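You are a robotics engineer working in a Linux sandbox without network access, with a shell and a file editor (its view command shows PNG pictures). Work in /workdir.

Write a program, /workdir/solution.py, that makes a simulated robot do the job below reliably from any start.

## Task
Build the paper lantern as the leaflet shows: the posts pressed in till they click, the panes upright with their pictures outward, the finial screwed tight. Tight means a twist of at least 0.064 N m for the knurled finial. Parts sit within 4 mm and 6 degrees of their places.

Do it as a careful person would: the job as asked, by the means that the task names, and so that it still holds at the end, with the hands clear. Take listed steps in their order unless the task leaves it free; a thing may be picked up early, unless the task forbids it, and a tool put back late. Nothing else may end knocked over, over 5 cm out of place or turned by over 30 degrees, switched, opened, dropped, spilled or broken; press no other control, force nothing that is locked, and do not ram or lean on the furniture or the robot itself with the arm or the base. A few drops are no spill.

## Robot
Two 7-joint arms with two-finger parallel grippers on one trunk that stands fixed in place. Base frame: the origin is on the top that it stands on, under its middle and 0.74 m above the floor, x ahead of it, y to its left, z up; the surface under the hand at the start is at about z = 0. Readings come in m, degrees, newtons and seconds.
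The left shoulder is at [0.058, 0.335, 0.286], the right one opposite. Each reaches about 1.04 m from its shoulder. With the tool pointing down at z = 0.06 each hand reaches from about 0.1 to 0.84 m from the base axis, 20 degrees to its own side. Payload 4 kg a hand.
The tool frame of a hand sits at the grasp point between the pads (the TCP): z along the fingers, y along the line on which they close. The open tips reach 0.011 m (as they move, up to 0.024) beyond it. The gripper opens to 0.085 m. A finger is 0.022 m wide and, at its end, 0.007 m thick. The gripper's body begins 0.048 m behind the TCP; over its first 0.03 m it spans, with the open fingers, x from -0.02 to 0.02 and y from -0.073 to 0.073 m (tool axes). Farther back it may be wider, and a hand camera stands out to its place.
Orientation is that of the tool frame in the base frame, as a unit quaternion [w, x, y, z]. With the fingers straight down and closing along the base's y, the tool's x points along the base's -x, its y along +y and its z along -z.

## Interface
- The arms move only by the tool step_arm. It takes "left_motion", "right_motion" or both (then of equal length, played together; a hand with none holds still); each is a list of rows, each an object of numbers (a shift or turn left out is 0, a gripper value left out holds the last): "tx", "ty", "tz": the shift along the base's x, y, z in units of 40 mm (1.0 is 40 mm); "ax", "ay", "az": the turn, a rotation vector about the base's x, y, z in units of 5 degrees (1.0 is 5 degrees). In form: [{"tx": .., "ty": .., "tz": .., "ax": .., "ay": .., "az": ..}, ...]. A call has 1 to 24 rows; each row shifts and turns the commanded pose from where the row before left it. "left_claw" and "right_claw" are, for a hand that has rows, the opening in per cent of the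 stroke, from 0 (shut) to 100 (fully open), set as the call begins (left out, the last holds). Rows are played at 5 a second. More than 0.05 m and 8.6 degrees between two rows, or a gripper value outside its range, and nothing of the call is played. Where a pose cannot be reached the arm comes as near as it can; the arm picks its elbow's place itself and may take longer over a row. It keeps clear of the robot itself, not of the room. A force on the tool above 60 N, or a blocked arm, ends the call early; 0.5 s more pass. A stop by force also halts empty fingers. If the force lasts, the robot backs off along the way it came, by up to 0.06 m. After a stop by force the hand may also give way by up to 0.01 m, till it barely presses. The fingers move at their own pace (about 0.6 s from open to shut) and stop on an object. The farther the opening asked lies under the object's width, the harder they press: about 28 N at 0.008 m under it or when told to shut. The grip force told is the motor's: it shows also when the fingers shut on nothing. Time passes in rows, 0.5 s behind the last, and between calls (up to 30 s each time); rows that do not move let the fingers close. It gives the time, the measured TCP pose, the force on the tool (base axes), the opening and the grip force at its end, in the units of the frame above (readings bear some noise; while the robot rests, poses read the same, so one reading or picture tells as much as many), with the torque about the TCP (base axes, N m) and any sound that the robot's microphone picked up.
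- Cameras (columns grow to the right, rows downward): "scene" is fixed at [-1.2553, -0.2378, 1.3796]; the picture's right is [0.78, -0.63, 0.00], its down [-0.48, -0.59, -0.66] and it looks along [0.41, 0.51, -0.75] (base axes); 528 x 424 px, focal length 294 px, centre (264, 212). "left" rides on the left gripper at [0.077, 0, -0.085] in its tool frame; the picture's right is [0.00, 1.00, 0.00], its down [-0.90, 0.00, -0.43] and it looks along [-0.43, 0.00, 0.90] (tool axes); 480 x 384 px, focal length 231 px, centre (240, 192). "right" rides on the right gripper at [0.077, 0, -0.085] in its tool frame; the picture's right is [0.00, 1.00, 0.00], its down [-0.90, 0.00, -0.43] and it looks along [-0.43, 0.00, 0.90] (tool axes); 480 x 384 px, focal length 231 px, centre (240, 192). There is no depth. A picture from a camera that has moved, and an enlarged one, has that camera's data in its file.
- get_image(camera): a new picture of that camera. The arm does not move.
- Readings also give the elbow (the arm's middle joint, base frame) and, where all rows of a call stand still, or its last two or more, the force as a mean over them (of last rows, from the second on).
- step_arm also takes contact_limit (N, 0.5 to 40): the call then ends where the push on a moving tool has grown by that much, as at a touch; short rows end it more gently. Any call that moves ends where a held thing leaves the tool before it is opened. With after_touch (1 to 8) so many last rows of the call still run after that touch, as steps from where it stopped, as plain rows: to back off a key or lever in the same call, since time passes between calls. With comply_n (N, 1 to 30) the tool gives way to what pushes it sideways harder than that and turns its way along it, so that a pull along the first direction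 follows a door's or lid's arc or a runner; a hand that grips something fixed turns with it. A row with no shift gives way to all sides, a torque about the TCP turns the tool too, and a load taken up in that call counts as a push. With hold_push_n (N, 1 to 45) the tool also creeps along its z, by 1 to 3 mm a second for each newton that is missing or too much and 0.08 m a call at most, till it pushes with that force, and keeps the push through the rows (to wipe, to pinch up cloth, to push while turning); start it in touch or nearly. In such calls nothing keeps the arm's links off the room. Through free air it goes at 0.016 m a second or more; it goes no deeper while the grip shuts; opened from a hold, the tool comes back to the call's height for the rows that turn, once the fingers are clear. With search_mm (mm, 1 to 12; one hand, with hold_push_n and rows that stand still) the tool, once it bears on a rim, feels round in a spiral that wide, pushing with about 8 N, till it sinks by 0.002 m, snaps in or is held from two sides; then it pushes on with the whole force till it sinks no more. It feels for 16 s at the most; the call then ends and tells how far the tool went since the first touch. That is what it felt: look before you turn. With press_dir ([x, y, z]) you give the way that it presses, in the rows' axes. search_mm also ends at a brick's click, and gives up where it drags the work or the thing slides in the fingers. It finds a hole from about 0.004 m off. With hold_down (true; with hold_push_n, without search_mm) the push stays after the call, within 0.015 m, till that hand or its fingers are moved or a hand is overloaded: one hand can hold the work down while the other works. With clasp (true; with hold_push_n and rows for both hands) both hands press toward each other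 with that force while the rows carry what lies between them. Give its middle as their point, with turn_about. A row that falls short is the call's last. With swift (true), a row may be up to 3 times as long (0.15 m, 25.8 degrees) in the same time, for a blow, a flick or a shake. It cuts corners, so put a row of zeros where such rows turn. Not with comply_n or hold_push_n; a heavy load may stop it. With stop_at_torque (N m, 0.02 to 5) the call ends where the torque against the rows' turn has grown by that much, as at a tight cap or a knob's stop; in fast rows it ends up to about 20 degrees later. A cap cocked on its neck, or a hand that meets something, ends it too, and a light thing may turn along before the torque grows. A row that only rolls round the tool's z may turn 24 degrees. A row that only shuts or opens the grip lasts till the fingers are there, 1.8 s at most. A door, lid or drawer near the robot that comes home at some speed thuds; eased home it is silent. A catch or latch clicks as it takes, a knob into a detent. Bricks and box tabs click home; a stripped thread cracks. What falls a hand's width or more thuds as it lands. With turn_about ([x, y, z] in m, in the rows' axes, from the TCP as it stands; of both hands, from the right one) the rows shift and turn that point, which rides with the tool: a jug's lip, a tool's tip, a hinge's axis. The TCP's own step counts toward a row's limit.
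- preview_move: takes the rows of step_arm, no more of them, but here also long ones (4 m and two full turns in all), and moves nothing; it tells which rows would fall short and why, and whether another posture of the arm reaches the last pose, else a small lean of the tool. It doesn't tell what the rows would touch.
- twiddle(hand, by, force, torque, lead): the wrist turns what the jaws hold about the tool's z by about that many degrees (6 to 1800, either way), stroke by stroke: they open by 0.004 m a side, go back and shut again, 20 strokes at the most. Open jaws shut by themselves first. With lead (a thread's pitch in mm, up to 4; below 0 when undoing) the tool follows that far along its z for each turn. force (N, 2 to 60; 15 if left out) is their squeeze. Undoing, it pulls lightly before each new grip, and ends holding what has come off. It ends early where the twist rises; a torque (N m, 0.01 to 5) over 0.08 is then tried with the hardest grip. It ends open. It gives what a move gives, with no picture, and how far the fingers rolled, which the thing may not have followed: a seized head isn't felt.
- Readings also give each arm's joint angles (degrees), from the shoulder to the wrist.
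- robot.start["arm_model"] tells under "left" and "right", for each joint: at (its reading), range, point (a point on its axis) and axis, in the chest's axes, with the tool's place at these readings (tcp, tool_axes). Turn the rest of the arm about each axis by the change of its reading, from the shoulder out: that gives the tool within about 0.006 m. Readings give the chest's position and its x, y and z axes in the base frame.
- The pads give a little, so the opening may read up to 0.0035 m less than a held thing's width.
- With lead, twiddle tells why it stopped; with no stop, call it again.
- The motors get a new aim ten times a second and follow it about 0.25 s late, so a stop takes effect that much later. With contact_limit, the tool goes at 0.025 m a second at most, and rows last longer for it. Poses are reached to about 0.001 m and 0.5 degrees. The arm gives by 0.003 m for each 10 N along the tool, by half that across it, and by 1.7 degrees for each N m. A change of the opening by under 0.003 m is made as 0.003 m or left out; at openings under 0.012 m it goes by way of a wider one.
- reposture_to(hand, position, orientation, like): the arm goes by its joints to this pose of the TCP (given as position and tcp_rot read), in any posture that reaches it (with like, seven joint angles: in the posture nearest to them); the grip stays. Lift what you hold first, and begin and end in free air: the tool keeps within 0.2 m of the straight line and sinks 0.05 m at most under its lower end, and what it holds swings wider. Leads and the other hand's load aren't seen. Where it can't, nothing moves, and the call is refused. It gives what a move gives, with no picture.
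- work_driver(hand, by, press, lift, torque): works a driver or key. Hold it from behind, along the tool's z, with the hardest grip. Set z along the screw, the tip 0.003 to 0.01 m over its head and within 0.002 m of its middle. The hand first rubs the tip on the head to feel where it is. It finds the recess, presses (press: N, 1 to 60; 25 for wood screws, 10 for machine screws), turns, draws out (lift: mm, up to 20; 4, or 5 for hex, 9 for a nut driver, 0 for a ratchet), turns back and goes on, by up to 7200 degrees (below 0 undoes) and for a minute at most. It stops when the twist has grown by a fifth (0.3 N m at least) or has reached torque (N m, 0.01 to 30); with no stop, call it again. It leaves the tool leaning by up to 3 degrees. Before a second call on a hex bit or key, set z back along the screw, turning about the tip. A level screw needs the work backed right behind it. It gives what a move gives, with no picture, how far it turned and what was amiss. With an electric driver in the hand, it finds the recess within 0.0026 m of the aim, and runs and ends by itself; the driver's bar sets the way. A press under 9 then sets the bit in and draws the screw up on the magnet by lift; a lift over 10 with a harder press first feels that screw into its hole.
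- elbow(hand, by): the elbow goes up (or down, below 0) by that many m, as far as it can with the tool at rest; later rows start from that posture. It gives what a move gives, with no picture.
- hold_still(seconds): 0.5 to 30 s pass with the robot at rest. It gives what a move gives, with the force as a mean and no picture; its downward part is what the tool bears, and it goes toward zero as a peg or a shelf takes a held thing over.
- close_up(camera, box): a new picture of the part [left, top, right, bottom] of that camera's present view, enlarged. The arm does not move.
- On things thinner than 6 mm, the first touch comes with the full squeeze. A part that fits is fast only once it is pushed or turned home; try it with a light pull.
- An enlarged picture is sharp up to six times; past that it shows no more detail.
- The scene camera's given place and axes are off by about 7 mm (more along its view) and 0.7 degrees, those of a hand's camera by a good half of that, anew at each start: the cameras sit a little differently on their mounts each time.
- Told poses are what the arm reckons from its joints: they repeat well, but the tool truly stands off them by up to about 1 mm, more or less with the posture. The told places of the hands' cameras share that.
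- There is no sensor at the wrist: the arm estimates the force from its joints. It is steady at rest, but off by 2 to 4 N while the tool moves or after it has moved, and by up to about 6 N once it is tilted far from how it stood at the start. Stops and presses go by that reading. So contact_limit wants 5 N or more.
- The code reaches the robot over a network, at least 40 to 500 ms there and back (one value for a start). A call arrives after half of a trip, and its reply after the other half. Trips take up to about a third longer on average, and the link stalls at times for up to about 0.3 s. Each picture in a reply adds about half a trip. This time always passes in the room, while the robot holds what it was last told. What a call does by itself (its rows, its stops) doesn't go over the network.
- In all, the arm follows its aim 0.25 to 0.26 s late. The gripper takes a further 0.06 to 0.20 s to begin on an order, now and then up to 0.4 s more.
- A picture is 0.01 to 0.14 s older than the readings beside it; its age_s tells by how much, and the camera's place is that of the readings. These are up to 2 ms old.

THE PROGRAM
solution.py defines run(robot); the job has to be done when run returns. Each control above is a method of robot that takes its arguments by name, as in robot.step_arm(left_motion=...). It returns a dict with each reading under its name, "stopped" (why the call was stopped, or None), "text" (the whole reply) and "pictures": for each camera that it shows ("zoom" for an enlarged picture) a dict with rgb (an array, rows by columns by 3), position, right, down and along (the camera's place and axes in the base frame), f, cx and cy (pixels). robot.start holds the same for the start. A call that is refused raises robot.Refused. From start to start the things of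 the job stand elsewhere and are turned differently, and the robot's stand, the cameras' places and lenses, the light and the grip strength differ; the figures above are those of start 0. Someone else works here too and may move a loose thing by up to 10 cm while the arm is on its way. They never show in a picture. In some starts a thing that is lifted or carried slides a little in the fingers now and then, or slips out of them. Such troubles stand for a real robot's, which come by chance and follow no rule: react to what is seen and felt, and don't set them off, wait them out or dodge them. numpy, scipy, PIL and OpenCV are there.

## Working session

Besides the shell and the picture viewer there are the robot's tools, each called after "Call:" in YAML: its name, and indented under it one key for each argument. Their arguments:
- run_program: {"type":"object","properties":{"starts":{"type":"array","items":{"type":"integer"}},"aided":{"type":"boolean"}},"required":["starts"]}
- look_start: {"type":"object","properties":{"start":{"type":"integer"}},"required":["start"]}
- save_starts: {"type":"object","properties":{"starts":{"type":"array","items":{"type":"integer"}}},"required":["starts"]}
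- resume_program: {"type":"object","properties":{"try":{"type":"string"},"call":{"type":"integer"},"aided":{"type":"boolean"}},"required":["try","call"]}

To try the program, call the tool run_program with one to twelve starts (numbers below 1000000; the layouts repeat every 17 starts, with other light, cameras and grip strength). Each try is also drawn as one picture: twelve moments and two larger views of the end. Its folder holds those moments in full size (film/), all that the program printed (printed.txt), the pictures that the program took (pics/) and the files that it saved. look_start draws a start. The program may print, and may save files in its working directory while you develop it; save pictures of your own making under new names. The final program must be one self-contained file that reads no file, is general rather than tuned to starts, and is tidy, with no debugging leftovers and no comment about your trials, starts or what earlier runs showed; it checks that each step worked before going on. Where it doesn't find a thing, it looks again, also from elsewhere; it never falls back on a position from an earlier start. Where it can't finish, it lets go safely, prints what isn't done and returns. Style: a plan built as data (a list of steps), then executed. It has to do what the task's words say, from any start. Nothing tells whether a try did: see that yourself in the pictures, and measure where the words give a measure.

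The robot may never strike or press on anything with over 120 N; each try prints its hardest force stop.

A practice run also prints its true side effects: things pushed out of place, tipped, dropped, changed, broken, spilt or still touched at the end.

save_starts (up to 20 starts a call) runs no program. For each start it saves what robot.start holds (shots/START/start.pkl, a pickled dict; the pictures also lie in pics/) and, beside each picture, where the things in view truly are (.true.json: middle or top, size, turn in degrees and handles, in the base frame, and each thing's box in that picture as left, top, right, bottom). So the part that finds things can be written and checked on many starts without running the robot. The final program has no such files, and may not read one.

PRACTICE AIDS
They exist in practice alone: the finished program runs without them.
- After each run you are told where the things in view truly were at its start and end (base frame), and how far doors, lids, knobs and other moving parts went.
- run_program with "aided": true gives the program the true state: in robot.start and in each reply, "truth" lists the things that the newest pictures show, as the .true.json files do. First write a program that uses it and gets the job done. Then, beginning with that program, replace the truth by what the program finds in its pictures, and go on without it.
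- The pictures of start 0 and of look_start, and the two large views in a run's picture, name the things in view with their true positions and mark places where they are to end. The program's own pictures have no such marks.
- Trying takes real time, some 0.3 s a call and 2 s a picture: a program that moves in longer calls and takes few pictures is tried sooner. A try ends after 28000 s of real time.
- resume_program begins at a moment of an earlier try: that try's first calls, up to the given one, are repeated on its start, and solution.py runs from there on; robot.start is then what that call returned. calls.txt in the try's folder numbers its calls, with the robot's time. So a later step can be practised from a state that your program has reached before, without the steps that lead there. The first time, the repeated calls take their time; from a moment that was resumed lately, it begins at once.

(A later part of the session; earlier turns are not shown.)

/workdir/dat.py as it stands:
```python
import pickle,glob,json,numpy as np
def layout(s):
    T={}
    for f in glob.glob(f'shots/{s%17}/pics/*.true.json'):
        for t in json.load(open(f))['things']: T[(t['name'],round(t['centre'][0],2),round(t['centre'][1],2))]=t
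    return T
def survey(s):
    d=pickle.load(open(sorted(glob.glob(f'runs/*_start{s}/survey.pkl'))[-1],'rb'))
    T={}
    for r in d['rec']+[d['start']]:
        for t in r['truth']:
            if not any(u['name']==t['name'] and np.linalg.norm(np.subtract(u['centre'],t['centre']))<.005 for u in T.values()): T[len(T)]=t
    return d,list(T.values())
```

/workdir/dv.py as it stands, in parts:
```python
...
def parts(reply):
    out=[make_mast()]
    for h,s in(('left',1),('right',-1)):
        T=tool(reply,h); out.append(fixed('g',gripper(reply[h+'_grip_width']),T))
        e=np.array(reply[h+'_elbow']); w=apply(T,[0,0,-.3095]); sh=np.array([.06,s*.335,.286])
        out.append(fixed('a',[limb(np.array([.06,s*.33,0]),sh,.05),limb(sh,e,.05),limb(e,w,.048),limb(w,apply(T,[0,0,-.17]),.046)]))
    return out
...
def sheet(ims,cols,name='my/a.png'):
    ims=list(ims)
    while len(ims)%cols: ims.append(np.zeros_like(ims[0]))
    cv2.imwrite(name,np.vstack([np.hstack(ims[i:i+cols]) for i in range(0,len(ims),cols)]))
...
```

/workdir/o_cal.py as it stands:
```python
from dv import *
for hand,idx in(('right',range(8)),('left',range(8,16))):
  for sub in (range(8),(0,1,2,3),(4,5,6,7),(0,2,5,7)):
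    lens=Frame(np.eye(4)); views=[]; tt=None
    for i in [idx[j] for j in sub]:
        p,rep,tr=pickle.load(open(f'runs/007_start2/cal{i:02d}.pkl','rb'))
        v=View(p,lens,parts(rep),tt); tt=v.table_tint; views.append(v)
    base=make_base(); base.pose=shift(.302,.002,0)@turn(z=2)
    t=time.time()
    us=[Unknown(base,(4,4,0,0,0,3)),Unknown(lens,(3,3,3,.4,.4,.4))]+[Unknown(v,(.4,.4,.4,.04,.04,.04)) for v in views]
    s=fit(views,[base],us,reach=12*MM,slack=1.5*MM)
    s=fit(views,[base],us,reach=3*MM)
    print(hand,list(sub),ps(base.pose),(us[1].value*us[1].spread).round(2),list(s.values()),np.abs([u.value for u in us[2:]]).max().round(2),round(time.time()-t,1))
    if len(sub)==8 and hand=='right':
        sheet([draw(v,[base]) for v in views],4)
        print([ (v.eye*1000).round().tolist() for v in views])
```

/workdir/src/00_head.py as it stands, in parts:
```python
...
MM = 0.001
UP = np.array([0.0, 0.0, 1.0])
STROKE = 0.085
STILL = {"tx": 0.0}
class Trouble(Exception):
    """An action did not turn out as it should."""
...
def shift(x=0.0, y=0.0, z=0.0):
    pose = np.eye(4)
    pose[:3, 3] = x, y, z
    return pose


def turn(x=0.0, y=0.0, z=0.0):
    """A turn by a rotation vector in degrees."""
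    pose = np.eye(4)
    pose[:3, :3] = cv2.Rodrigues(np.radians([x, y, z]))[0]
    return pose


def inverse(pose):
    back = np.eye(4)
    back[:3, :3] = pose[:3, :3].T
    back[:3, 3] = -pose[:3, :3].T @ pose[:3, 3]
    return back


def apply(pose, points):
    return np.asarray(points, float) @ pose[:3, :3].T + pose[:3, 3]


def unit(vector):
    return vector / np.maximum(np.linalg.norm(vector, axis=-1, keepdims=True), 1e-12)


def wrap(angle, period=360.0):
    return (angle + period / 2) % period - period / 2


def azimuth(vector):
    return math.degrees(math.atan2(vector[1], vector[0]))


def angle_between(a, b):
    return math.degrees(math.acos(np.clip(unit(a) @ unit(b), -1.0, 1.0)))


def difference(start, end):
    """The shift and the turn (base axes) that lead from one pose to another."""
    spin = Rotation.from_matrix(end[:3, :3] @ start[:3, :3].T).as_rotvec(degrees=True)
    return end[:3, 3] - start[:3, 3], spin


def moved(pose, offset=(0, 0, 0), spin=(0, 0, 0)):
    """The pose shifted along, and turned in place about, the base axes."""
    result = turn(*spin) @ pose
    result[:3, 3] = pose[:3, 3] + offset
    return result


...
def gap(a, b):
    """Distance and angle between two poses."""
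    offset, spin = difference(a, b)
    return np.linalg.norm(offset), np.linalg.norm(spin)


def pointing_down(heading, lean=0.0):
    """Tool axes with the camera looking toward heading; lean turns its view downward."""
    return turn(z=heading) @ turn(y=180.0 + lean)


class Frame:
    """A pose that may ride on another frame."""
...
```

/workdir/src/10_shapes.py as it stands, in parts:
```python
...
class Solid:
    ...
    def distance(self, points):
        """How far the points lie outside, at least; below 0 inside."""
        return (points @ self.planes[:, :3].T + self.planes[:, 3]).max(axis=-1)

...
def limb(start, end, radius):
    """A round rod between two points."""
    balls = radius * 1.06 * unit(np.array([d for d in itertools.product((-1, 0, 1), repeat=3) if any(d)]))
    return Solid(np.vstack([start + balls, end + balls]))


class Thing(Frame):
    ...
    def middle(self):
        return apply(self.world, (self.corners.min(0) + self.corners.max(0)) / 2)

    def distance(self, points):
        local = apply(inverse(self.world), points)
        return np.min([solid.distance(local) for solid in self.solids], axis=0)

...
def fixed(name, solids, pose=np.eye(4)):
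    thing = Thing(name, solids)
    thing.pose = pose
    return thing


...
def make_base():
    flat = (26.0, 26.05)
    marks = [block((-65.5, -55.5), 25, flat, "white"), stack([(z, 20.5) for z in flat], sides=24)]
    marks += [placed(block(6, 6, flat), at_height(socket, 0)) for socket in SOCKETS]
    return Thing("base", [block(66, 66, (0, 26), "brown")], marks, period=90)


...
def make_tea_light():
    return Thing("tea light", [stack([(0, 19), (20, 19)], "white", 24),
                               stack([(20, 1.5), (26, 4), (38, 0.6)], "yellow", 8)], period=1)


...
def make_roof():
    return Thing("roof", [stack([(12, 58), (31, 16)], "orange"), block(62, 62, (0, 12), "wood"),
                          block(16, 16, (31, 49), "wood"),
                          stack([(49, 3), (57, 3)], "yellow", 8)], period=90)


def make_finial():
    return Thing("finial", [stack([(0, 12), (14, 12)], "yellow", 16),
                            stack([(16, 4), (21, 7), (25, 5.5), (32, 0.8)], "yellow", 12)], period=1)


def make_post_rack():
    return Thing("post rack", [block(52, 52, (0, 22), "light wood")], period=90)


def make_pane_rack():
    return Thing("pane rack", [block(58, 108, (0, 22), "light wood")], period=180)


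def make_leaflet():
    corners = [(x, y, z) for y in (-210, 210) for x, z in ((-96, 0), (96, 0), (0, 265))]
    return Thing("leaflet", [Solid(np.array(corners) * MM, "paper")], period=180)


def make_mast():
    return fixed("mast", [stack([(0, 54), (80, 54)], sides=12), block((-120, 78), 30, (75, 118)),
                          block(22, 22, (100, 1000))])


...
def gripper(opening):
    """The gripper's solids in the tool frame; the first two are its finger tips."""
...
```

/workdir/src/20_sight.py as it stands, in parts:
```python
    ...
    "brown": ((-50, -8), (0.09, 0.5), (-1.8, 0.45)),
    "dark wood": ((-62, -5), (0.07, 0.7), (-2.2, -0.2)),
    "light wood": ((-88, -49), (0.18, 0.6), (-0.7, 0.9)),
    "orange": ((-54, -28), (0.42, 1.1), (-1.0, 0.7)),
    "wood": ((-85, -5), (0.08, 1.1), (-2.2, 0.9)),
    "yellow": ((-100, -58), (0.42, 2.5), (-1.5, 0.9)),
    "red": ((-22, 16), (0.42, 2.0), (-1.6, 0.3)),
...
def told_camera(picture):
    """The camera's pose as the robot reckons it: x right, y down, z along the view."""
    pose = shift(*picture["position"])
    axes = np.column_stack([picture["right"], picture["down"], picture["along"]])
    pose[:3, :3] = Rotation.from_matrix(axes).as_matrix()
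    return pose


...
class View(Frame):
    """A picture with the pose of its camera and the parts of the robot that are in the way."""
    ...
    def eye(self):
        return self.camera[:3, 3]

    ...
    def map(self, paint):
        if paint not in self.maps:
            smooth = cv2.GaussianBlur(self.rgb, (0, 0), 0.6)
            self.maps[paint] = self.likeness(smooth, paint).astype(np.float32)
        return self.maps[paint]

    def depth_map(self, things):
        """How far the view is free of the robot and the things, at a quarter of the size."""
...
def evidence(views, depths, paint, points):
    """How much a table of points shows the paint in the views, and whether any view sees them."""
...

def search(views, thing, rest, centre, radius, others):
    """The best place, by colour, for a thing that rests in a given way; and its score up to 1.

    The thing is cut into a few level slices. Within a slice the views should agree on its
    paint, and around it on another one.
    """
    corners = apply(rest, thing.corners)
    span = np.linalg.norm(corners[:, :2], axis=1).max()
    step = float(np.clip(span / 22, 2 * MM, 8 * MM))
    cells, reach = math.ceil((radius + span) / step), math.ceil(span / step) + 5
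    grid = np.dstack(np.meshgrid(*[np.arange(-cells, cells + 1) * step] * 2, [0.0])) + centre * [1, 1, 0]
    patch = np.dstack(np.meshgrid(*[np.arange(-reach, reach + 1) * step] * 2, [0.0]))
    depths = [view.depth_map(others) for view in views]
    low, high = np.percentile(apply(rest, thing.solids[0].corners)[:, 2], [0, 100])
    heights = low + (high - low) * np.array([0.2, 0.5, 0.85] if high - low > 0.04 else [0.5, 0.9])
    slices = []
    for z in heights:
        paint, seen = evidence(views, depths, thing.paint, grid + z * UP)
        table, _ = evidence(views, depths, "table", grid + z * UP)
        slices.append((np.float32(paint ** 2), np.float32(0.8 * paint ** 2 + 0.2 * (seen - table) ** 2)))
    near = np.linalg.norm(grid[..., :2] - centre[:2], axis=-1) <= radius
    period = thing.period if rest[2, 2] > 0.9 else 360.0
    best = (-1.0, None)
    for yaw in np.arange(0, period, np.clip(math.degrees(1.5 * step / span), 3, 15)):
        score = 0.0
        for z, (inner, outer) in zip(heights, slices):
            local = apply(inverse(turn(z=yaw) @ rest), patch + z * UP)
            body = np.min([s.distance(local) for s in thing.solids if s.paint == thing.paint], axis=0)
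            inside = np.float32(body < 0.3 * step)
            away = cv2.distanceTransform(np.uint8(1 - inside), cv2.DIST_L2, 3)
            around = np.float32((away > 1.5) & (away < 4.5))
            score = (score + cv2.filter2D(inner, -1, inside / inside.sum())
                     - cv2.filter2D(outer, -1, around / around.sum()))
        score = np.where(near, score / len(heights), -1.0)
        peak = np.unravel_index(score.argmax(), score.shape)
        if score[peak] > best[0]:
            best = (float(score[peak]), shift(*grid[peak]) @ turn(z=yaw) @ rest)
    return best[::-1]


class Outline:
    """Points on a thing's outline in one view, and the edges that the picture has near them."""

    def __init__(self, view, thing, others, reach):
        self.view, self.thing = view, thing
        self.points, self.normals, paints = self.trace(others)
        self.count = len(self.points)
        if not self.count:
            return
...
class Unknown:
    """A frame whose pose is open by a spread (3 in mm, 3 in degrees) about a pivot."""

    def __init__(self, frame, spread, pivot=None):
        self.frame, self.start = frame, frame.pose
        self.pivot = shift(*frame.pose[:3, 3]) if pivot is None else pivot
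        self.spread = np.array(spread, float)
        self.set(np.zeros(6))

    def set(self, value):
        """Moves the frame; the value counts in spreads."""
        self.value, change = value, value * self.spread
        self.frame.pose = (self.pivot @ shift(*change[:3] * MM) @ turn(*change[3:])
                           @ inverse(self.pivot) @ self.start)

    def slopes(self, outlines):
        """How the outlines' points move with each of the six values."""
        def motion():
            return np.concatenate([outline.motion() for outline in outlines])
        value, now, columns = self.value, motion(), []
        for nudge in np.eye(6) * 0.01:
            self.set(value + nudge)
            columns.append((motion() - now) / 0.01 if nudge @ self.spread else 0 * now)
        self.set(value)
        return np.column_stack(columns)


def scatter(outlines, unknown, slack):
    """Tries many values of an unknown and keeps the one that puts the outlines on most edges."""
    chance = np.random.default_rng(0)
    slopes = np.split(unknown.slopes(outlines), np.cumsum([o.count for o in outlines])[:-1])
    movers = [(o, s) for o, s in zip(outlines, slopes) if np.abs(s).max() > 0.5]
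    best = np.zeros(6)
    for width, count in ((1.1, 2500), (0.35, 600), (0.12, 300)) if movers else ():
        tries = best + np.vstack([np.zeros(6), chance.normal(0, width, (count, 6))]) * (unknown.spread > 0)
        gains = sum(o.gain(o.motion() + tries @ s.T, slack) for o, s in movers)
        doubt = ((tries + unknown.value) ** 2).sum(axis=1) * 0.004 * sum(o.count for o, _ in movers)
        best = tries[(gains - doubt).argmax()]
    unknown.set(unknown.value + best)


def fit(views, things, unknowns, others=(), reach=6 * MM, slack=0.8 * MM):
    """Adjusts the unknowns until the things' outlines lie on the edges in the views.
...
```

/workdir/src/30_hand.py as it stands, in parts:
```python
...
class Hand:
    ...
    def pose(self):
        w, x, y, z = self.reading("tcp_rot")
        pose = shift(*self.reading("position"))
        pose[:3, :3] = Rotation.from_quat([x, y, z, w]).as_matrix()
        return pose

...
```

View /workdir/my/a.png

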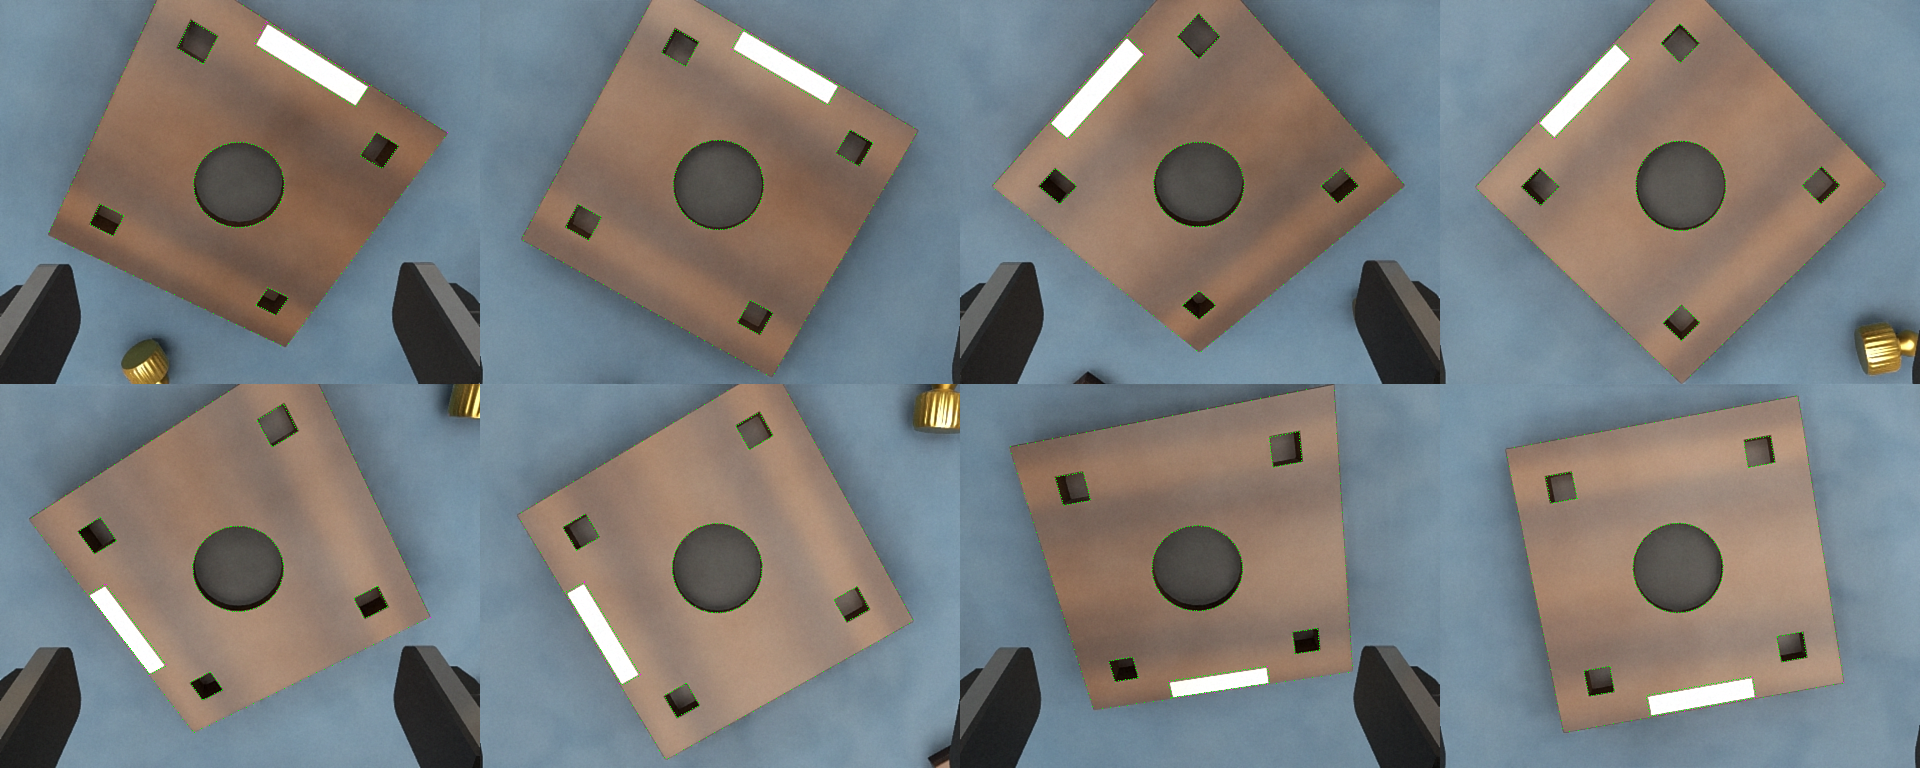

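```bash
cd /workdir && python3 - <<'E'
s=open('src/20_sight.py').read()
s=s.replace('''    """A frame whose pose is open by a spread (3 in mm, 3 in degrees) about a pivot."""

    def __init__(self, frame, spread, pivot=None):
        self.frame, self.start = frame, frame.pose
''','''    """A frame whose pose is open by a spread (3 in mm, 3 in degrees) about a pivot.

    The first, rough search for edges ranges over roam times that spread.
    """

    def __init__(self, frame, spread, pivot=None, roam=1.0):
        self.frame, self.start, self.roam = frame, frame.pose, roam
''')
s=s.replace("movers = [(o, s) for o, s in zip(outlines, slopes) if np.abs(s).max() > 0.5]","movers = [(o, s * unknown.roam) for o, s in zip(outlines, slopes) if np.abs(s).max() * unknown.roam > 0.7]")
s=s.replace("doubt = ((tries + unknown.value) ** 2).sum(axis=1)","doubt = ((tries + unknown.value / unknown.roam) ** 2).sum(axis=1)")
s=s.replace("unknown.set(unknown.value + best)","unknown.set(unknown.value + best * unknown.roam)")
open('src/20_sight.py','w').write(s)
s=open('o_cal.py').read()
s=s.replace("    us=[","    fit(views[:1],[base],[Unknown(base,(5,5,3,0,0,4))],reach=12*MM); base.pose[2,3]=0\n    us=[")
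s=s.replace("Unknown(base,(4,4,0,0,0,3)),Unknown(lens,(3,3,3,.4,.4,.4))]+[Unknown(v,(.4,.4,.4,.04,.04,.04))","Unknown(base,(6,6,0,0,0,1),roam=0),Unknown(lens,(3,3,3,.4,.4,.4),roam=0)]+[Unknown(v,(.4,.4,.4,.04,.04,.04),roam=10)")
s=s.replace("reach=12*MM,slack=1.5*MM)\n    s=fit(views,[base],us,reach=3*MM)","reach=14*MM,slack=1.2*MM)")
open('o_cal.py','w').write(s)
E
python3 o_cal.py | grep -v '^\[\['
cat > o_sur.py <<'E'
from dv import *
import sys
ims=[]
for s in map(int,sys.argv[1:]):
    d,T=dat.survey(s); tt={}; views=[]
    for r in d['rec'][::-1]:
        v=View(r['pic'],Frame(np.eye(4)),parts(r['reply']),tt.get(r['hand'])); tt[r['hand']]=v.table_tint; views.append(v)
    known=[]; t0=time.time(); out=[]
    for th,name,rest in((make_leaflet(),'leaflet',np.eye(4)),(make_base(),'lantern base',np.eye(4)),(make_roof(),'lantern roof',np.eye(4)),(make_pane_rack(),'pane rack',np.eye(4)),(make_post_rack(),'post rack',np.eye(4)),(make_tea_light(),'battery tea light',np.eye(4)),(make_finial(),'knurled finial',shift(z=.012)@turn(y=90))):
        th.pose,sc=search(views,th,rest,np.array([.3,0,0]),.56,known)
        known.append(th)
        t=min([t for t in T if t['name']==name],key=lambda t:abs(t['centre'][1]+.05))
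        e=np.linalg.norm(th.middle[:2]-t['centre'][:2])*1000
        ey=wrap(azimuth(th.pose[:3,2])-t['yaw']) if 'finial' in name else wrap(azimuth(th.pose[:3,0])-t['yaw']-90,th.period)
        out.append('%s %.2f e%.0f/%.0f'%(name.split()[-1][:4],sc,e,ey))
    print(s,' | '.join(out),round(time.time()-t0,1))
E
python3 o_sur.py $(seq 102 113)
```

```text
right [0, 1, 2, 3, 4, 5, 6, 7] (300.2 1.4 0.0 | yaw 0.1 tilt 0.0) [ 0.64  2.21  2.88 -0.2   0.12  0.1 ] [0.9714356069933514] 0.7 0.8
right [0, 1, 2, 3] (300.1 1.2 0.0 | yaw 0.2 tilt 0.0) [ 0.7   2.55  2.84 -0.12  0.08  0.  ] [0.9686888454011742] 0.73 0.4
right [4, 5, 6, 7] (300.5 1.6 0.0 | yaw 0.2 tilt 0.0) [ 0.35  1.66  2.78 -0.24  0.17  0.11] [0.9728126544735541] 0.58 0.4
right [0, 2, 5, 7] (300.3 1.4 0.0 | yaw 0.2 tilt 0.0) [ 0.81  2.52  2.81 -0.12  0.09  0.  ] [0.969208211143695] 0.74 0.4
left [0, 1, 2, 3, 4, 5, 6, 7] (299.7 1.2 0.0 | yaw 0.2 tilt 0.0) [ 4.16  0.87 -1.85  0.34  0.42  0.14] [0.9711514548619746] 0.71 0.9
left [0, 1, 2, 3] (299.7 1.0 0.0 | yaw 0.3 tilt 0.0) [ 4.5   0.78 -1.83  0.34  0.3   0.08] [0.9688735177865613] 0.68 0.6
left [4, 5, 6, 7] (299.8 1.4 0.0 | yaw 0.3 tilt 0.0) [ 3.49  0.59 -1.82  0.27  0.54  0.11] [0.9705441837244134] 0.68 0.3
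left [0, 2, 5, 7] (299.8 1.1 0.0 | yaw 0.4 tilt 0.0) [ 4.08  0.58 -1.92  0.29  0.46  0.  ] [0.9694430754066042] 0.8 0.3
102 leaf 0.25 e608/69 | base 0.77 e1/2 | roof 0.38 e42/11 | rack 0.39 e2/0 | rack 0.41 e3/-1 | ligh 0.54 e1/0 | fini 0.44 e417/-160 11.7
103 leaf 0.25 e8/9 | base 0.77 e2/0 | roof 0.32 e40/-2 | rack 0.72 e4/0 | rack 0.42 e3/1 | ligh 0.49 e4/0 | fini 0.33 e5/-8 11.7
104 leaf 0.26 e24/-3 | base 0.77 e0/0 | roof 0.35 e41/-8 | rack 0.64 e9/1 | rack 0.42 e3/0 | ligh 0.56 e3/0 | fini 0.24 e272/15 11.8
105 leaf 0.27 e32/-3 | base 0.81 e4/0 | roof 0.36 e37/-1 | rack 0.73 e2/4 | rack 0.49 e4/1 | ligh 0.64 e4/0 | fini 0.24 e343/176 11.9
106 leaf 0.25 e24/-3 | base 0.80 e4/0 | roof 0.37 e44/1 | rack 0.64 e7/-1 | rack 0.52 e8/1 | ligh 0.60 e5/0 | fini 0.53 e15/-111 12.0
107 leaf 0.23 e29/-3 | base 0.79 e4/0 | roof 0.39 e36/-3 | rack 0.67 e1/-1 | rack 0.42 e7/1 | ligh 0.71 e10/0 | fini 0.22 e8/-3 10.9
108 leaf 0.21 e3/3 | base 0.77 e1/0 | roof 0.36 e45/-14 | rack 0.68 e7/-0 | rack 0.49 e3/-1 | ligh 0.65 e1/0 | fini 0.24 e9/101 11.0
109 leaf 0.26 e24/-3 | base 0.77 e4/0 | roof 0.28 e43/-3 | rack 0.51 e7/-1 | rack 0.44 e2/-3 | ligh 0.59 e4/0 | fini 0.17 e289/-139 10.5
110 leaf 0.28 e16/9 | base 0.80 e5/0 | roof 0.26 e41/37 | rack 0.65 e8/2 | rack 0.48 e4/1 | ligh 0.58 e1/0 | fini 0.18 e326/-88 10.1Traceback (most recent call last):
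  File "/workdir/o_sur.py", line 12, in <module>
    t=min([t for t in T if t['name']==name],key=lambda t:abs(t['centre'][1]+.05))
ValueError: min() iterable argument is empty
```

```bash
cd /workdir && cat > o_map.py <<'E'
from dv import *
ims=[]
for s,k in((102,2),(110,2),(109,3)):
    d,T=dat.survey(s); r=d['rec'][k]
    v=View(r['pic'],Frame(np.eye(4)),parts(r['reply'])); print(v.table_tint)
    m=lambda p:(v.map(p)*255).astype(np.uint8)
    hid=cv2.resize((v.depth_map([])<5).astype(np.uint8),(480,384),interpolation=0)
    im=v.rgb[...,::-1].astype(np.uint8).copy(); im[...,2][hid>0]=200
    ims+=[im,np.dstack([m('table'),m('brown'),m('orange')]),np.dstack([m('paper'),m('light wood'),m('yellow')]),np.dstack([m('blue'),m('green'),m('red')])]
sheet([cv2.resize(i,None,fx=.85,fy=.85,interpolation=cv2.INTER_AREA) for i in ims],4)
E
python3 o_map.py
```

```text
[-0.19        0.15        4.92791605]
[-0.09        0.07        5.01838827]
[-0.17        0.13        4.87776995]
```

View /workdir/my/a.png

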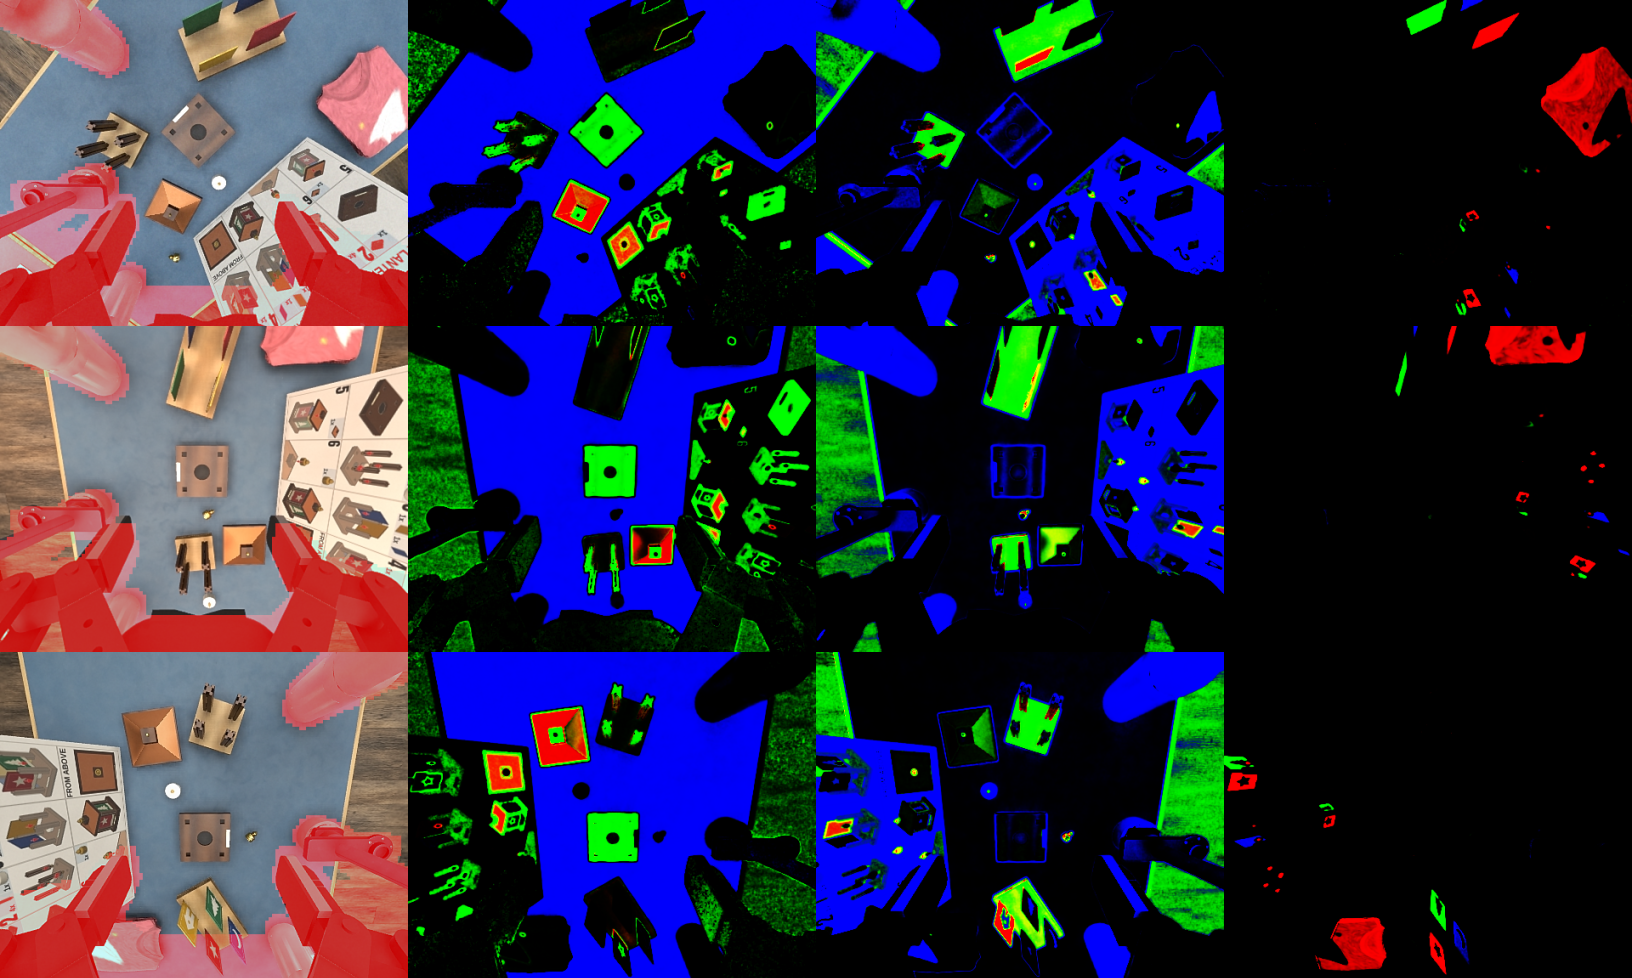

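```bash
cd /workdir && python3 - <<'E'
s=open('src/20_sight.py').read()
a=s.index('def search('); b=s.index('class Outline')
s=s[:a]+'''def search(views, thing, rest, centre, radius, others):
    """The best place, by colour, for a thing that rests in a given way; and its score up to 1.

    The thing is cut into a few level slices. Within a slice the views should agree on its
    paint, and around it on another one, best on the table's.
    """
    body = [solid for solid in thing.solids if solid.paint == thing.paint]
    corners = apply(rest, np.vstack([solid.corners for solid in body]))
    span = np.linalg.norm(corners[:, :2], axis=1).max()
    step = float(np.clip(span / 22, 2 * MM, 8 * MM))

    def plane(half):
        count = math.ceil(half / step)
        return np.dstack(np.meshgrid(*[np.arange(-count, count + 1) * step] * 2, [0.0]))

    grid, patch = plane(radius + span) + centre * [1, 1, 0], plane(span + 5 * step)

    def cut(z, yaw):
        local = apply(inverse(turn(z=yaw) @ rest), patch + z * UP)
        return np.float32(np.min([solid.distance(local) for solid in body], axis=0) < 0.3 * step)

    low, high = corners[:, 2].min(), corners[:, 2].max()
    areas = {z: cut(z, 10).sum() for z in low + (high - low) * np.array([0.1, 0.5, 0.9])}
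    depths = [view.depth_map(others) for view in views]
    bare = 0.6 if apply(rest, thing.corners)[:, 2].min() < 3 * MM else 0.0
    slices = {}
    for z in (z for z in areas if areas[z] > 0.8 * max(areas.values())):
        paint, seen = evidence(views, depths, thing.paint, grid + z * UP)
        table, _ = evidence(views, depths, "table", grid + z * UP)
        slices[z] = np.float32(paint ** 2), np.float32(np.maximum(paint ** 2, bare * (seen - table) ** 2))
    near = np.linalg.norm(grid[..., :2] - centre[:2], axis=-1) <= radius
    period = thing.period if rest[2, 2] > 0.9 else 360.0
    best = (None, -1.0)
    for yaw in np.arange(0, period, np.clip(math.degrees(1.5 * step / span), 3, 15)):
        score = 0.0
        for z, (inner, outer) in slices.items():
            inside = cut(z, yaw)
            away = cv2.distanceTransform(np.uint8(1 - inside), cv2.DIST_L2, 3)
            around = np.float32((away > 1.5) & (away < 4.5))
            score = (score + cv2.filter2D(inner, -1, inside / inside.sum())
                     - cv2.filter2D(outer, -1, around / around.sum()))
        score = np.where(near, score / len(slices), -1.0)
        peak = np.unravel_index(score.argmax(), score.shape)
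        if score[peak] > best[1]:
            best = shift(*grid[peak]) @ turn(z=yaw) @ rest, float(score[peak])
    return best


'''+s[b:]
s=s.replace('"dark wood": ((-62, -5), (0.07, 0.7), (-2.2, -0.2)),','"dark wood": ((-70, 0), (0.06, 0.8), (-3.0, -0.2)),')
s=s.replace('"wood": ((-85, -5), (0.08, 1.1), (-2.2, 0.9)),','"wood": ((-85, -5), (0.08, 1.1), (-3.0, 0.9)),\n    "brass": ((-105, -58), (0.16, 2.5), (-3.0, 0.9)),')
s=s.replace('"orange": ((-54, -28), (0.42, 1.1), (-1.0, 0.7)),','"orange": ((-60, -28), (0.38, 1.1), (-1.0, 0.7)),')
s=s.replace('"yellow": ((-100, -58), (0.42, 2.5)','"yellow": ((-95, -60), (0.52, 2.5)')
open('src/20_sight.py','w').write(s)
s=open('src/10_shapes.py').read()
s=s.replace('(57, 3)], "yellow"','(57, 3)], "brass"').replace('(14, 12)], "yellow"','(14, 12)], "brass"').replace('(32, 0.8)], "yellow"','(32, 0.8)], "brass"').replace('(38, 0.6)], "yellow"','(38, 0.6)], "brass"')
open('src/10_shapes.py','w').write(s)
E
cat > o_sur.py <<'E'
from dv import *
import sys
ims=[]
for s in map(int,sys.argv[1:]):
    d,T=dat.survey(s); T+=list(dat.layout(s).values()); tt={}; views=[]
    for r in d['rec'][::-1]:
        v=View(r['pic'],Frame(np.eye(4)),parts(r['reply']),tt.get(r['hand'])); tt[r['hand']]=v.table_tint; views.append(v)
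    known=[]; t0=time.time(); out=[]
    for th,name,rest in((make_base(),'lantern base',np.eye(4)),(make_leaflet(),'leaflet',np.eye(4)),(make_roof(),'lantern roof',np.eye(4)),(make_pane_rack(),'pane rack',np.eye(4)),(make_post_rack(),'post rack',np.eye(4)),(make_tea_light(),'battery tea light',np.eye(4)),(make_finial(),'knurled finial',shift(z=.012)@turn(y=90)@shift(z=-.012))):
        c,r=(known[0].middle,.4) if name=='leaflet' else (np.array([.3,0,0]),.56)
        th.pose,sc=search(views,th,rest,c,r,known)
        if name=='leaflet': su=fit(views,[th],[Unknown(th,(25,25,0,0,0,6))]+[Unknown(v,(2,2,2,.3,.3,.3)) for v in views],known,reach=.06,slack=.005); [setattr(v,'pose',told_camera(r['pic'])) for v,r in zip(views,d['rec'][::-1])]
        known.append(th)
        t=min([t for t in T if t['name']==name] or [dict(centre=[0,0,0],yaw=0)],key=lambda t:abs(t['centre'][1]+.05))
        e=np.linalg.norm(th.middle[:2]-t['centre'][:2])*1000
        ey=wrap(azimuth(th.pose[:3,2])-t['yaw']) if 'finial' in name else wrap(azimuth(th.pose[:3,0])-t['yaw']-90,th.period)
        out.append('%s %.2f e%.0f/%.0f'%(name.split()[-1][:4],sc,e,ey))
    print(s,' | '.join(out),round(time.time()-t0,1),round(su[known[1]],2),flush=True)
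E
export OMP_NUM_THREADS=1 OPENBLAS_NUM_THREADS=1; python3 o_sur.py $(seq 102 107) > my/1.txt & python3 o_sur.py $(seq 108 113) > my/2.txt; wait; cat my/1.txt my/2.txt
```

```text
102 base 0.69 e1/2 | leaf 0.11 e9/-0 | roof 0.50 e2/-0 | rack 0.36 e2/0 | rack 0.26 e0/-1 | ligh 0.45 e3/0 | fini 0.71 e2/-8 8.6 0.74
103 base 0.70 e2/0 | leaf 0.39 e9/0 | roof 0.52 e2/-6 | rack 0.71 e4/0 | rack 0.32 e3/1 | ligh 0.37 e2/0 | fini 0.53 e2/-3 8.3 0.84
104 base 0.70 e0/0 | leaf 0.37 e5/-0 | roof 0.52 e1/0 | rack 0.62 e5/1 | rack 0.34 e3/0 | ligh 0.43 e3/0 | fini 0.43 e2/5 8.5 0.87
105 base 0.74 e4/0 | leaf 0.40 e2/0 | roof 0.48 e3/-1 | rack 0.71 e2/-0 | rack 0.39 e4/1 | ligh 0.43 e4/0 | fini 0.58 e4/-3 7.7 0.83
106 base 0.71 e4/4 | leaf 0.36 e1/0 | roof 0.59 e9/-3 | rack 0.61 e3/-1 | rack 0.43 e8/1 | ligh 0.41 e5/0 | fini 0.70 e8/5 7.3 0.88
107 base 0.73 e4/0 | leaf 0.31 e5/-0 | roof 0.50 e5/1 | rack 0.66 e1/-1 | rack 0.32 e7/1 | ligh 0.55 e10/0 | fini 0.61 e6/-8 8.6 0.89
108 base 0.69 e1/0 | leaf 0.31 e7/0 | roof 0.47 e2/2 | rack 0.67 e7/-0 | rack 0.35 e1/-1 | ligh 0.50 e1/0 | fini 0.48 e1/2 8.4 0.78
109 base 0.69 e6/0 | leaf 0.39 e8/-0 | roof 0.53 e5/1 | rack 0.49 e7/-1 | rack 0.36 e2/-3 | ligh 0.44 e4/0 | fini 0.50 e5/3 8.2 0.87
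110 base 0.76 e5/0 | leaf 0.33 e2/0 | roof 0.42 e7/-2 | rack 0.64 e8/2 | rack 0.39 e2/1 | ligh 0.49 e1/0 | fini 0.24 e79/-50 8.4 0.83
111 base 0.73 e5/0 | leaf 0.35 e7/0 | roof 0.58 e8/2 | rack 0.46 e6/1 | rack 0.38 e397/27 | ligh 0.59 e6/0 | fini 0.70 e7/5 7.5 0.77
112 base 0.68 e4/0 | leaf 0.36 e3/0 | roof 0.49 e5/-1 | rack 0.57 e5/-0 | rack 0.36 e2/0 | ligh 0.45 e2/0 | fini 0.46 e4/-5 7.3 0.85
113 base 0.68 e4/0 | leaf 0.39 e6/-0 | roof 0.44 e1/2 | rack 0.56 e3/0 | rack 0.34 e5/-0 | ligh 0.33 e6/0 | fini 0.54 e3/6 8.5 0.88
```

```bash
cd /workdir && cat > src/30_hand.py <<'E'
# ---------------------------------------------------------------- arms

class Hand(Frame):
    """One arm with its gripper and camera; its frame is the tool's."""

    def __init__(self, rig, name):
        super().__init__()
        self.rig, self.name = rig, name
        self.side = 1.0 if name == "left" else -1.0
        start = rig.reply
        model = start["arm_model"][name]
        chest = shift(*start["chest position"])
        chest[:3, :3] = np.transpose(start["chest axes"])
        _, self.shoulder, _, elbow, _, wrist, _ = apply(chest, model["point"])
        self.upper_arm = np.linalg.norm(elbow - self.shoulder)
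        self.forearm = np.linalg.norm(wrist - elbow)
        self.length = np.linalg.norm(apply(chest, model["tcp"]) - wrist)
        self.roll_sense = np.sign(np.dot(model["axis"][6], model["tool_axes"][2]))
        self.column = fixed("column", [limb(self.shoulder * [1, 1, 0], self.shoulder, 0.052)])
        self.read_pose()
        self.resync()
        self.mount = inverse(self.pose) @ told_camera(start["pictures"][name])
        self.lens = Frame(np.eye(4))
        self.table_tint = self.held = None

    def reading(self, key):
        return self.rig.reply[f"{self.name}_{key}"]

    def read_pose(self):
        w, x, y, z = self.reading("tcp_rot")
        self.pose = shift(*self.reading("position"))
        self.pose[:3, :3] = Rotation.from_quat([x, y, z, w]).as_matrix()

    @property
    def opening(self):
        return float(np.clip(self.reading("grip_width"), 0.0, STROKE))

    @property
    def camera(self):
        """The camera's pose in the tool frame, as calibrated."""
        return self.mount @ self.lens.pose

    def posture(self, pose):
        """Reach, wrist bend, last joint's angle and elbow for a tool pose, elbow up."""
        wrist = apply(pose, [0, 0, -self.length])
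        reach = np.linalg.norm(wrist - self.shoulder)
        line = unit(wrist - self.shoulder)
        along = (self.upper_arm ** 2 - self.forearm ** 2 + reach ** 2) / (2 * reach)
        out = math.sqrt(max(self.upper_arm ** 2 - along ** 2, 1e-4))
        elbow = self.shoulder + along * line + out * unit(UP - line[2] * line)
        forearm = unit(wrist - elbow) @ pose[:3, :3]
        roll = -self.roll_sense * azimuth(forearm)
        return reach, angle_between(forearm, UP), roll, elbow

    def strain(self, pose):
        """0 for a comfortable tool pose; over 1 where the joints do not allow it."""
        reach, bend, roll, _ = self.posture(pose)
        return max(0.0, (0.32 - reach) / 0.064, (reach - 0.64) / 0.078, (bend - 90) / 24,
                   (35 - bend) / 23, (abs(roll) - 115) / 55)

    def body(self):
        """The arm and the gripper where they are now."""
        elbow = np.array(self.reading("elbow"))
        wrist, flange = apply(self.pose, [[0, 0, -self.length], [0, 0, -0.2]])
        arm = [limb(self.shoulder, elbow, 0.05), limb(elbow, wrist, 0.048), limb(wrist, flange, 0.046)]
        return [fixed("arm", arm), fixed("gripper", gripper(self.opening), self.pose)]

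    def resync(self):
        """Takes the measured pose as the commanded one, after the robot has changed that."""
        self.aim, self.samples = self.pose, 0

    def settle(self):
        """Refines the idea of the commanded pose from a reading in free air."""
        offset, spin = difference(self.aim, self.pose)
        if np.linalg.norm(offset) > 2.2 * MM or np.linalg.norm(spin) > 1.0:
            self.samples = 0
        self.samples += 1
        gain = max(1.0 / self.samples, 0.2)
        self.aim = moved(self.aim, gain * offset, gain * spin)

    def route(self, goals):
        """Poses along straight legs, each turning the way that the last joint allows."""
        start, roll, poses = self.aim, self.reading("joint angles")[6], []
        for goal in goals:
            offset, _ = difference(start, goal)
            yaw = wrap(azimuth(goal[:3, 1]) - azimuth(start[:3, 1]))
            _, rest = difference(start, moved(goal, spin=(0, 0, -yaw)))
            ways = []
            for swing in (yaw, yaw - math.copysign(360.0, yaw)):
                count = math.ceil(max(np.linalg.norm(offset) / 0.3, 1e-3,
                                      (abs(swing) + np.linalg.norm(rest)) / 45.0))
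                leg = [moved(moved(start, offset * k / count, rest * k / count),
                             spin=(0, 0, swing * k / count)) for k in range(1, count + 1)]
                rolls = np.unwrap([roll] + [self.posture(p)[2] for p in [start] + leg], period=360)
                ways.append((max(abs(rolls[-1]), 178.0), abs(swing), rolls[-1], leg))
            _, _, roll, leg = min(ways, key=lambda way: way[:2])
            poses += leg
            start = goal
        return poses

    def rows(self, poses, step=None):
        """Rows that lead from the commanded pose through the poses."""
        rows = []
        for start, end in zip([self.aim] + poses, poses):
            offset, spin = difference(start, end)
            count = 1
            if step:
                count = math.ceil(max(np.linalg.norm(offset) / step, 1e-3,
                                      np.linalg.norm(spin) / min(8.0, 600 * step)))
            values = [*(offset / 0.04 / count), *(spin / 5.0 / count)]
            rows += [dict(zip(("tx", "ty", "tz", "ax", "ay", "az"), map(float, values)))] * count
        return rows

    def can_follow(self, goals):
        """Asks the robot whether the arm gets through the poses from where it is."""
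        try:
            rows = self.rows(self.route(goals))
            text = self.rig.robot.preview_move(**{f"{self.name}_motion": rows})["text"]
        except self.rig.robot.Refused:
            return False
        return "fall short" not in text

    def play(self, rows, opening=None, **options):
        """Plays rows, in as many calls as they need, until one is stopped."""
        if opening is not None:
            options[f"{self.name}_claw"] = float(np.clip(100.0 * opening / STROKE, 0.0, 100.0))
        for first in range(0, len(rows), 24):
            options[f"{self.name}_motion"] = rows[first:first + 24]
            reply = self.rig.call("step_arm", **options)
            if reply["stopped"]:
                self.resync()
                break
        if self.held and not self.holds(self.held):
            self.resync()
            raise Trouble(f"the {self.held.name} has left the fingers")
        return reply

    def holds(self, part):
        return max(part.width - 4 * MM, 0.4 * part.width) < self.opening < part.width + 3 * MM

    def move(self, *goals, step=0.04, opening=None):
        """Moves through free air."""
        reply = self.play(self.rows(self.route(goals), step) + [STILL], opening)
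        distance, angle = gap(goals[-1], self.pose)
        if reply["stopped"] or distance > 0.012 or angle > 4.0:
            self.resync()
            raise Trouble(f"the {self.name} hand did not arrive: {reply['stopped'] or 'out of reach'}")
        self.aim = goals[-1]
        self.settle()

    def home_in(self, goal, point, tolerance):
        """Corrects the tool's place until a point of the tool frame is where the goal puts it."""
        for _ in range(4):
            miss = apply(goal, point) - apply(self.pose, point)
            if np.linalg.norm(miss * [1, 1, 0.5]) < tolerance:
                break
            self.play(self.rows([moved(self.aim, 0.8 * miss)]) + [STILL])
        self.aim, self.samples = goal, 0

    def feel(self, *goals, step=3 * MM, force=6.0):
        """Moves slowly until the last goal or a touch; tells whether it touched."""
        touched = bool(self.play(self.rows(list(goals), step), contact_limit=force)["stopped"])
        if not touched:
            self.aim = goals[-1]
        return touched

    def press(self, force, rows=4, **options):
        """Pushes straight down with a force, in newtons."""
        self.play([STILL] * rows, hold_push_n=force, press_dir=[0.0, 0.0, -1.0], **options)
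        self.resync()

    def set_opening(self, opening):
        self.play([STILL] * 4, opening)

    def look(self, points=None, margin=1.15):
        """A picture: the whole one, or the enlarged part that holds the points."""
        box = None if points is None else self.frame_box(points, margin)
        if box is None:
            picture = self.rig.robot.get_image(camera=self.name)["pictures"][self.name]
        else:
            picture = self.rig.robot.close_up(camera=self.name, box=box)["pictures"]["zoom"]
        self.pose = told_camera(picture) @ inverse(self.mount)
        view = View(picture, self.lens, self.rig.body(), self.table_tint)
        self.table_tint = view.table_tint
        return view

    def frame_box(self, points, margin):
        """The part of the picture that holds the points; None where that is all of it."""
        whole = self.rig.robot.start["pictures"][self.name]
        size = np.array(whole["rgb"].shape[1::-1], float)
        local = apply(inverse(self.pose @ self.camera), points)
        pixels = local[:, :2] / np.maximum(local[:, 2:], 0.02) * whole["f"] + [whole["cx"], whole["cy"]]
        low, high = np.clip(pixels.min(0), 0, size), np.clip(pixels.max(0), 0, size)
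        width = 10 * math.ceil(max(margin * ((high - low) / size).max(), 1 / 6) * size[0] / 10)
        if width >= size[0]:
            return None
        extent = size * width / size[0]
        corner = np.round(np.clip((low + high - extent) / 2, 0, size - extent))
        return [round(v) for v in (*corner, *(corner + extent))]

    def viewpoint(self, target, distance, heading, lean):
        """The tool pose from which the camera sees the target in its middle."""
        axes = pointing_down(heading, lean)
        return shift(*(target - apply(axes @ self.camera, [0, 0, distance]))) @ axes


class Rig:
    """The robot with its latest readings."""

    def __init__(self, robot):
        self.robot, self.reply = robot, robot.start
        self.hands = [Hand(self, "left"), Hand(self, "right")]
        self.stand = [make_mast()] + [hand.column for hand in self.hands]
        self.clicks = 0

    def call(self, tool, **arguments):
        try:
            self.reply = getattr(self.robot, tool)(**arguments)
        except self.robot.Refused as refusal:
            raise Trouble(f"{tool} was refused: {refusal}") from refusal
        for hand in self.hands:
            hand.read_pose()
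        heard = " ".join(line for line in self.reply["text"].splitlines() if "heard" in line)
        self.clicks += "snap" in heard or "click" in heard
        return self.reply

    def other(self, hand):
        return self.hands[hand is self.hands[0]]

    def body(self):
        return self.stand + [thing for hand in self.hands for thing in hand.body()]


E
python3 - <<'E'
import pickle,glob
d=pickle.load(open('/workdir/runs/012_start104/survey.pkl','rb'))
r=d['rec'][2]['reply']; print(r.keys()); print(r['text'][:1500])
E
grep -h -i -E "snap|heard" runs/00[3-9]*/printed.txt runs/010*/printed.txt | head -8 | cut -c1-420; tail -12 runs/010*/printed.txt | cut -c1-500
```

```text
dict_keys(['stopped', 'text', 'time', 'left_position', 'left_tcp_rot', 'left_wrist_force', 'left_wrist_torque', 'left_grip_width', 'left_grasp_force', 'left_joint angles', 'left_elbow', 'right_position', 'right_tcp_rot', 'right_wrist_force', 'right_wrist_torque', 'right_grip_width', 'right_grasp_force', 'right_joint angles', 'right_elbow', "left joints allow a turn about the tool's z of", 'chest position', 'chest axes'])
time: 22.2
left_position: [0.3007, 0.1194, 0.4199]
left_tcp_rot: [-0.074, 0.705, 0.701, 0.073]
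left_wrist_force: [1.6, 0.1, 1.1]
left_wrist_torque: [-0.07, 0.25, 0.08]
left_grip_width: 0.085
left_grasp_force: 0.0
left_joint angles: [19.5, 9.5, -35.7, 78.5, 12.6, 103.5, -143.1]
left_elbow: [0.1238, 0.3139, 0.7011]
right_position: [0.2997, -0.5009, 0.4187]
right_tcp_rot: [0.011, 0.707, -0.707, 0.012]
right_wrist_force: [1.8, 0.9, 1.9]
right_wrist_torque: [0.02, 0.39, -0.13]
right_grip_width: 0.085
right_grasp_force: 0.0
right_joint angles: [-49.4, -3.2, -14.1, 89.0, 0.8, 92.9, -54.6]
right_elbow: [0.0398, -0.3152, 0.706]
left joints allow a turn about the tool's z of: [350.0, -30.0]
chest position: [0.0, -0.0002, 0.2858]
chest axes: [[1.0, -0.0001, 0.0], [0.0001, 1.0, 0.0], [0.0, 0.0, 1.0]]
   push20 P [0.3452, 0.0458, 0.1303] F [0.2, -4.7, 19.1] T [-0.32, 0.3, -0.04] w 0.018 32.6 | time: 26.2 | right joints allow a turn about the tool's z of: [360.0, -100.0] | heard: snap
   search P [0.3449, -0.0446, 0.129] F [1.2, 0.2, 0.3] T [-0.07, 0.1, 0.02] w 0.018 31.8 | time: 53.0 | right joints allow a turn about the tool's z of: [360.0, -100.0] | the right tool went since the first touch: [-0.0016, -0.0009, -0.0118] | heard: snap | stopped in row 4 (right hand): it sank and bears again, or is held from two sides; the commanded pose is now the measured one
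   search P [0.2546, 0.0451, 0.1288] F [1.8, 0.9, 0.8] T [-0.2, 0.25, -0.03] w 0.018 32.5 | time: 91.2 | left joints allow a turn about the tool's z of: [220.0, -260.0] | the left tool went since the first touch: [-0.0003, -0.0009, -0.0107] | heard: snap | stopped in row 4 (left hand): it sank and bears again, or is held from two sides; the commanded pose is now the measured one
   push P [0.3443, 0.0451, 0.1271] F [-4.6, 4.2, 16.0] T [-0.3, -0.03, -0.11] w 0.018 33.0 | time: 37.1 | heard: snap
   search P [0.254, 0.0463, 0.1271] F [2.0, -0.4, 1.6] T [-0.05, 0.21, -0.06] w 0.018 32.7 | time: 121.4 | the left tool went since the first touch: [-0.0013, 0.0018, -0.0138] | heard: snap | stopped in row 4 (left hand): it sank and bears aga
   tw P [0.4055, -0.1989, 0.0737] F [1.1, 1.8, 0.0] T [-0.22, 0.23, -0.04] w 0.0356 0.1 | time: 232.1 | fingers rolled: 360.0 | strokes: 3
time: 232.1 | fingers rolled: 360.0 | strokes: 3
['stopped', 'text', 'time', 'chest position', 'chest axes', 'fingers rolled', 'strokes', 'truth', 'pictures']
   TRUE lantern roof [0.406, -0.199, 0.029] -16.0 0 [0.0, 0.057]
   TRUE knurled finial [0.406, -0.199, 0.065] 66.0 0 [0.049, 0.081]
   tw P [0.405, -0.1981, 0.0742] F [1.8, 0.6, 1.1] T [0.0, 0.29, -0.06] w 0.0356 0.0 | time: 252.4 | fingers rolled: 90.0 | strokes: 2
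time: 252.4 | fingers rolled: 90.0 | strokes: 2
['stopped', 'text', 'time', 'chest position', 'chest axes', 'fingers rolled', 'strokes', 'truth', 'pictures']
   TRUE lantern roof [0.405, -0.198, 0.029] -34.0 0 [0.0, 0.057]
   TRUE knurled finial [0.405, -0.198, 0.065] -24.0 0 [0.049, 0.081]
   pushbase P [0.2999, -0.0702, 0.0346] F [1.2, 1.6, 0.3] T [-0.16, 0.19, -0.1] w 0.0 26.5 | time: 260.1 | stopped in row 10 (right hand): the force on the tool changed by as much as was asked; the commanded pose now lies on the row's line, as
   TRUE lantern base [0.3, 0.01, 0.013] -89.0 0 [0.0, 0.026]
```

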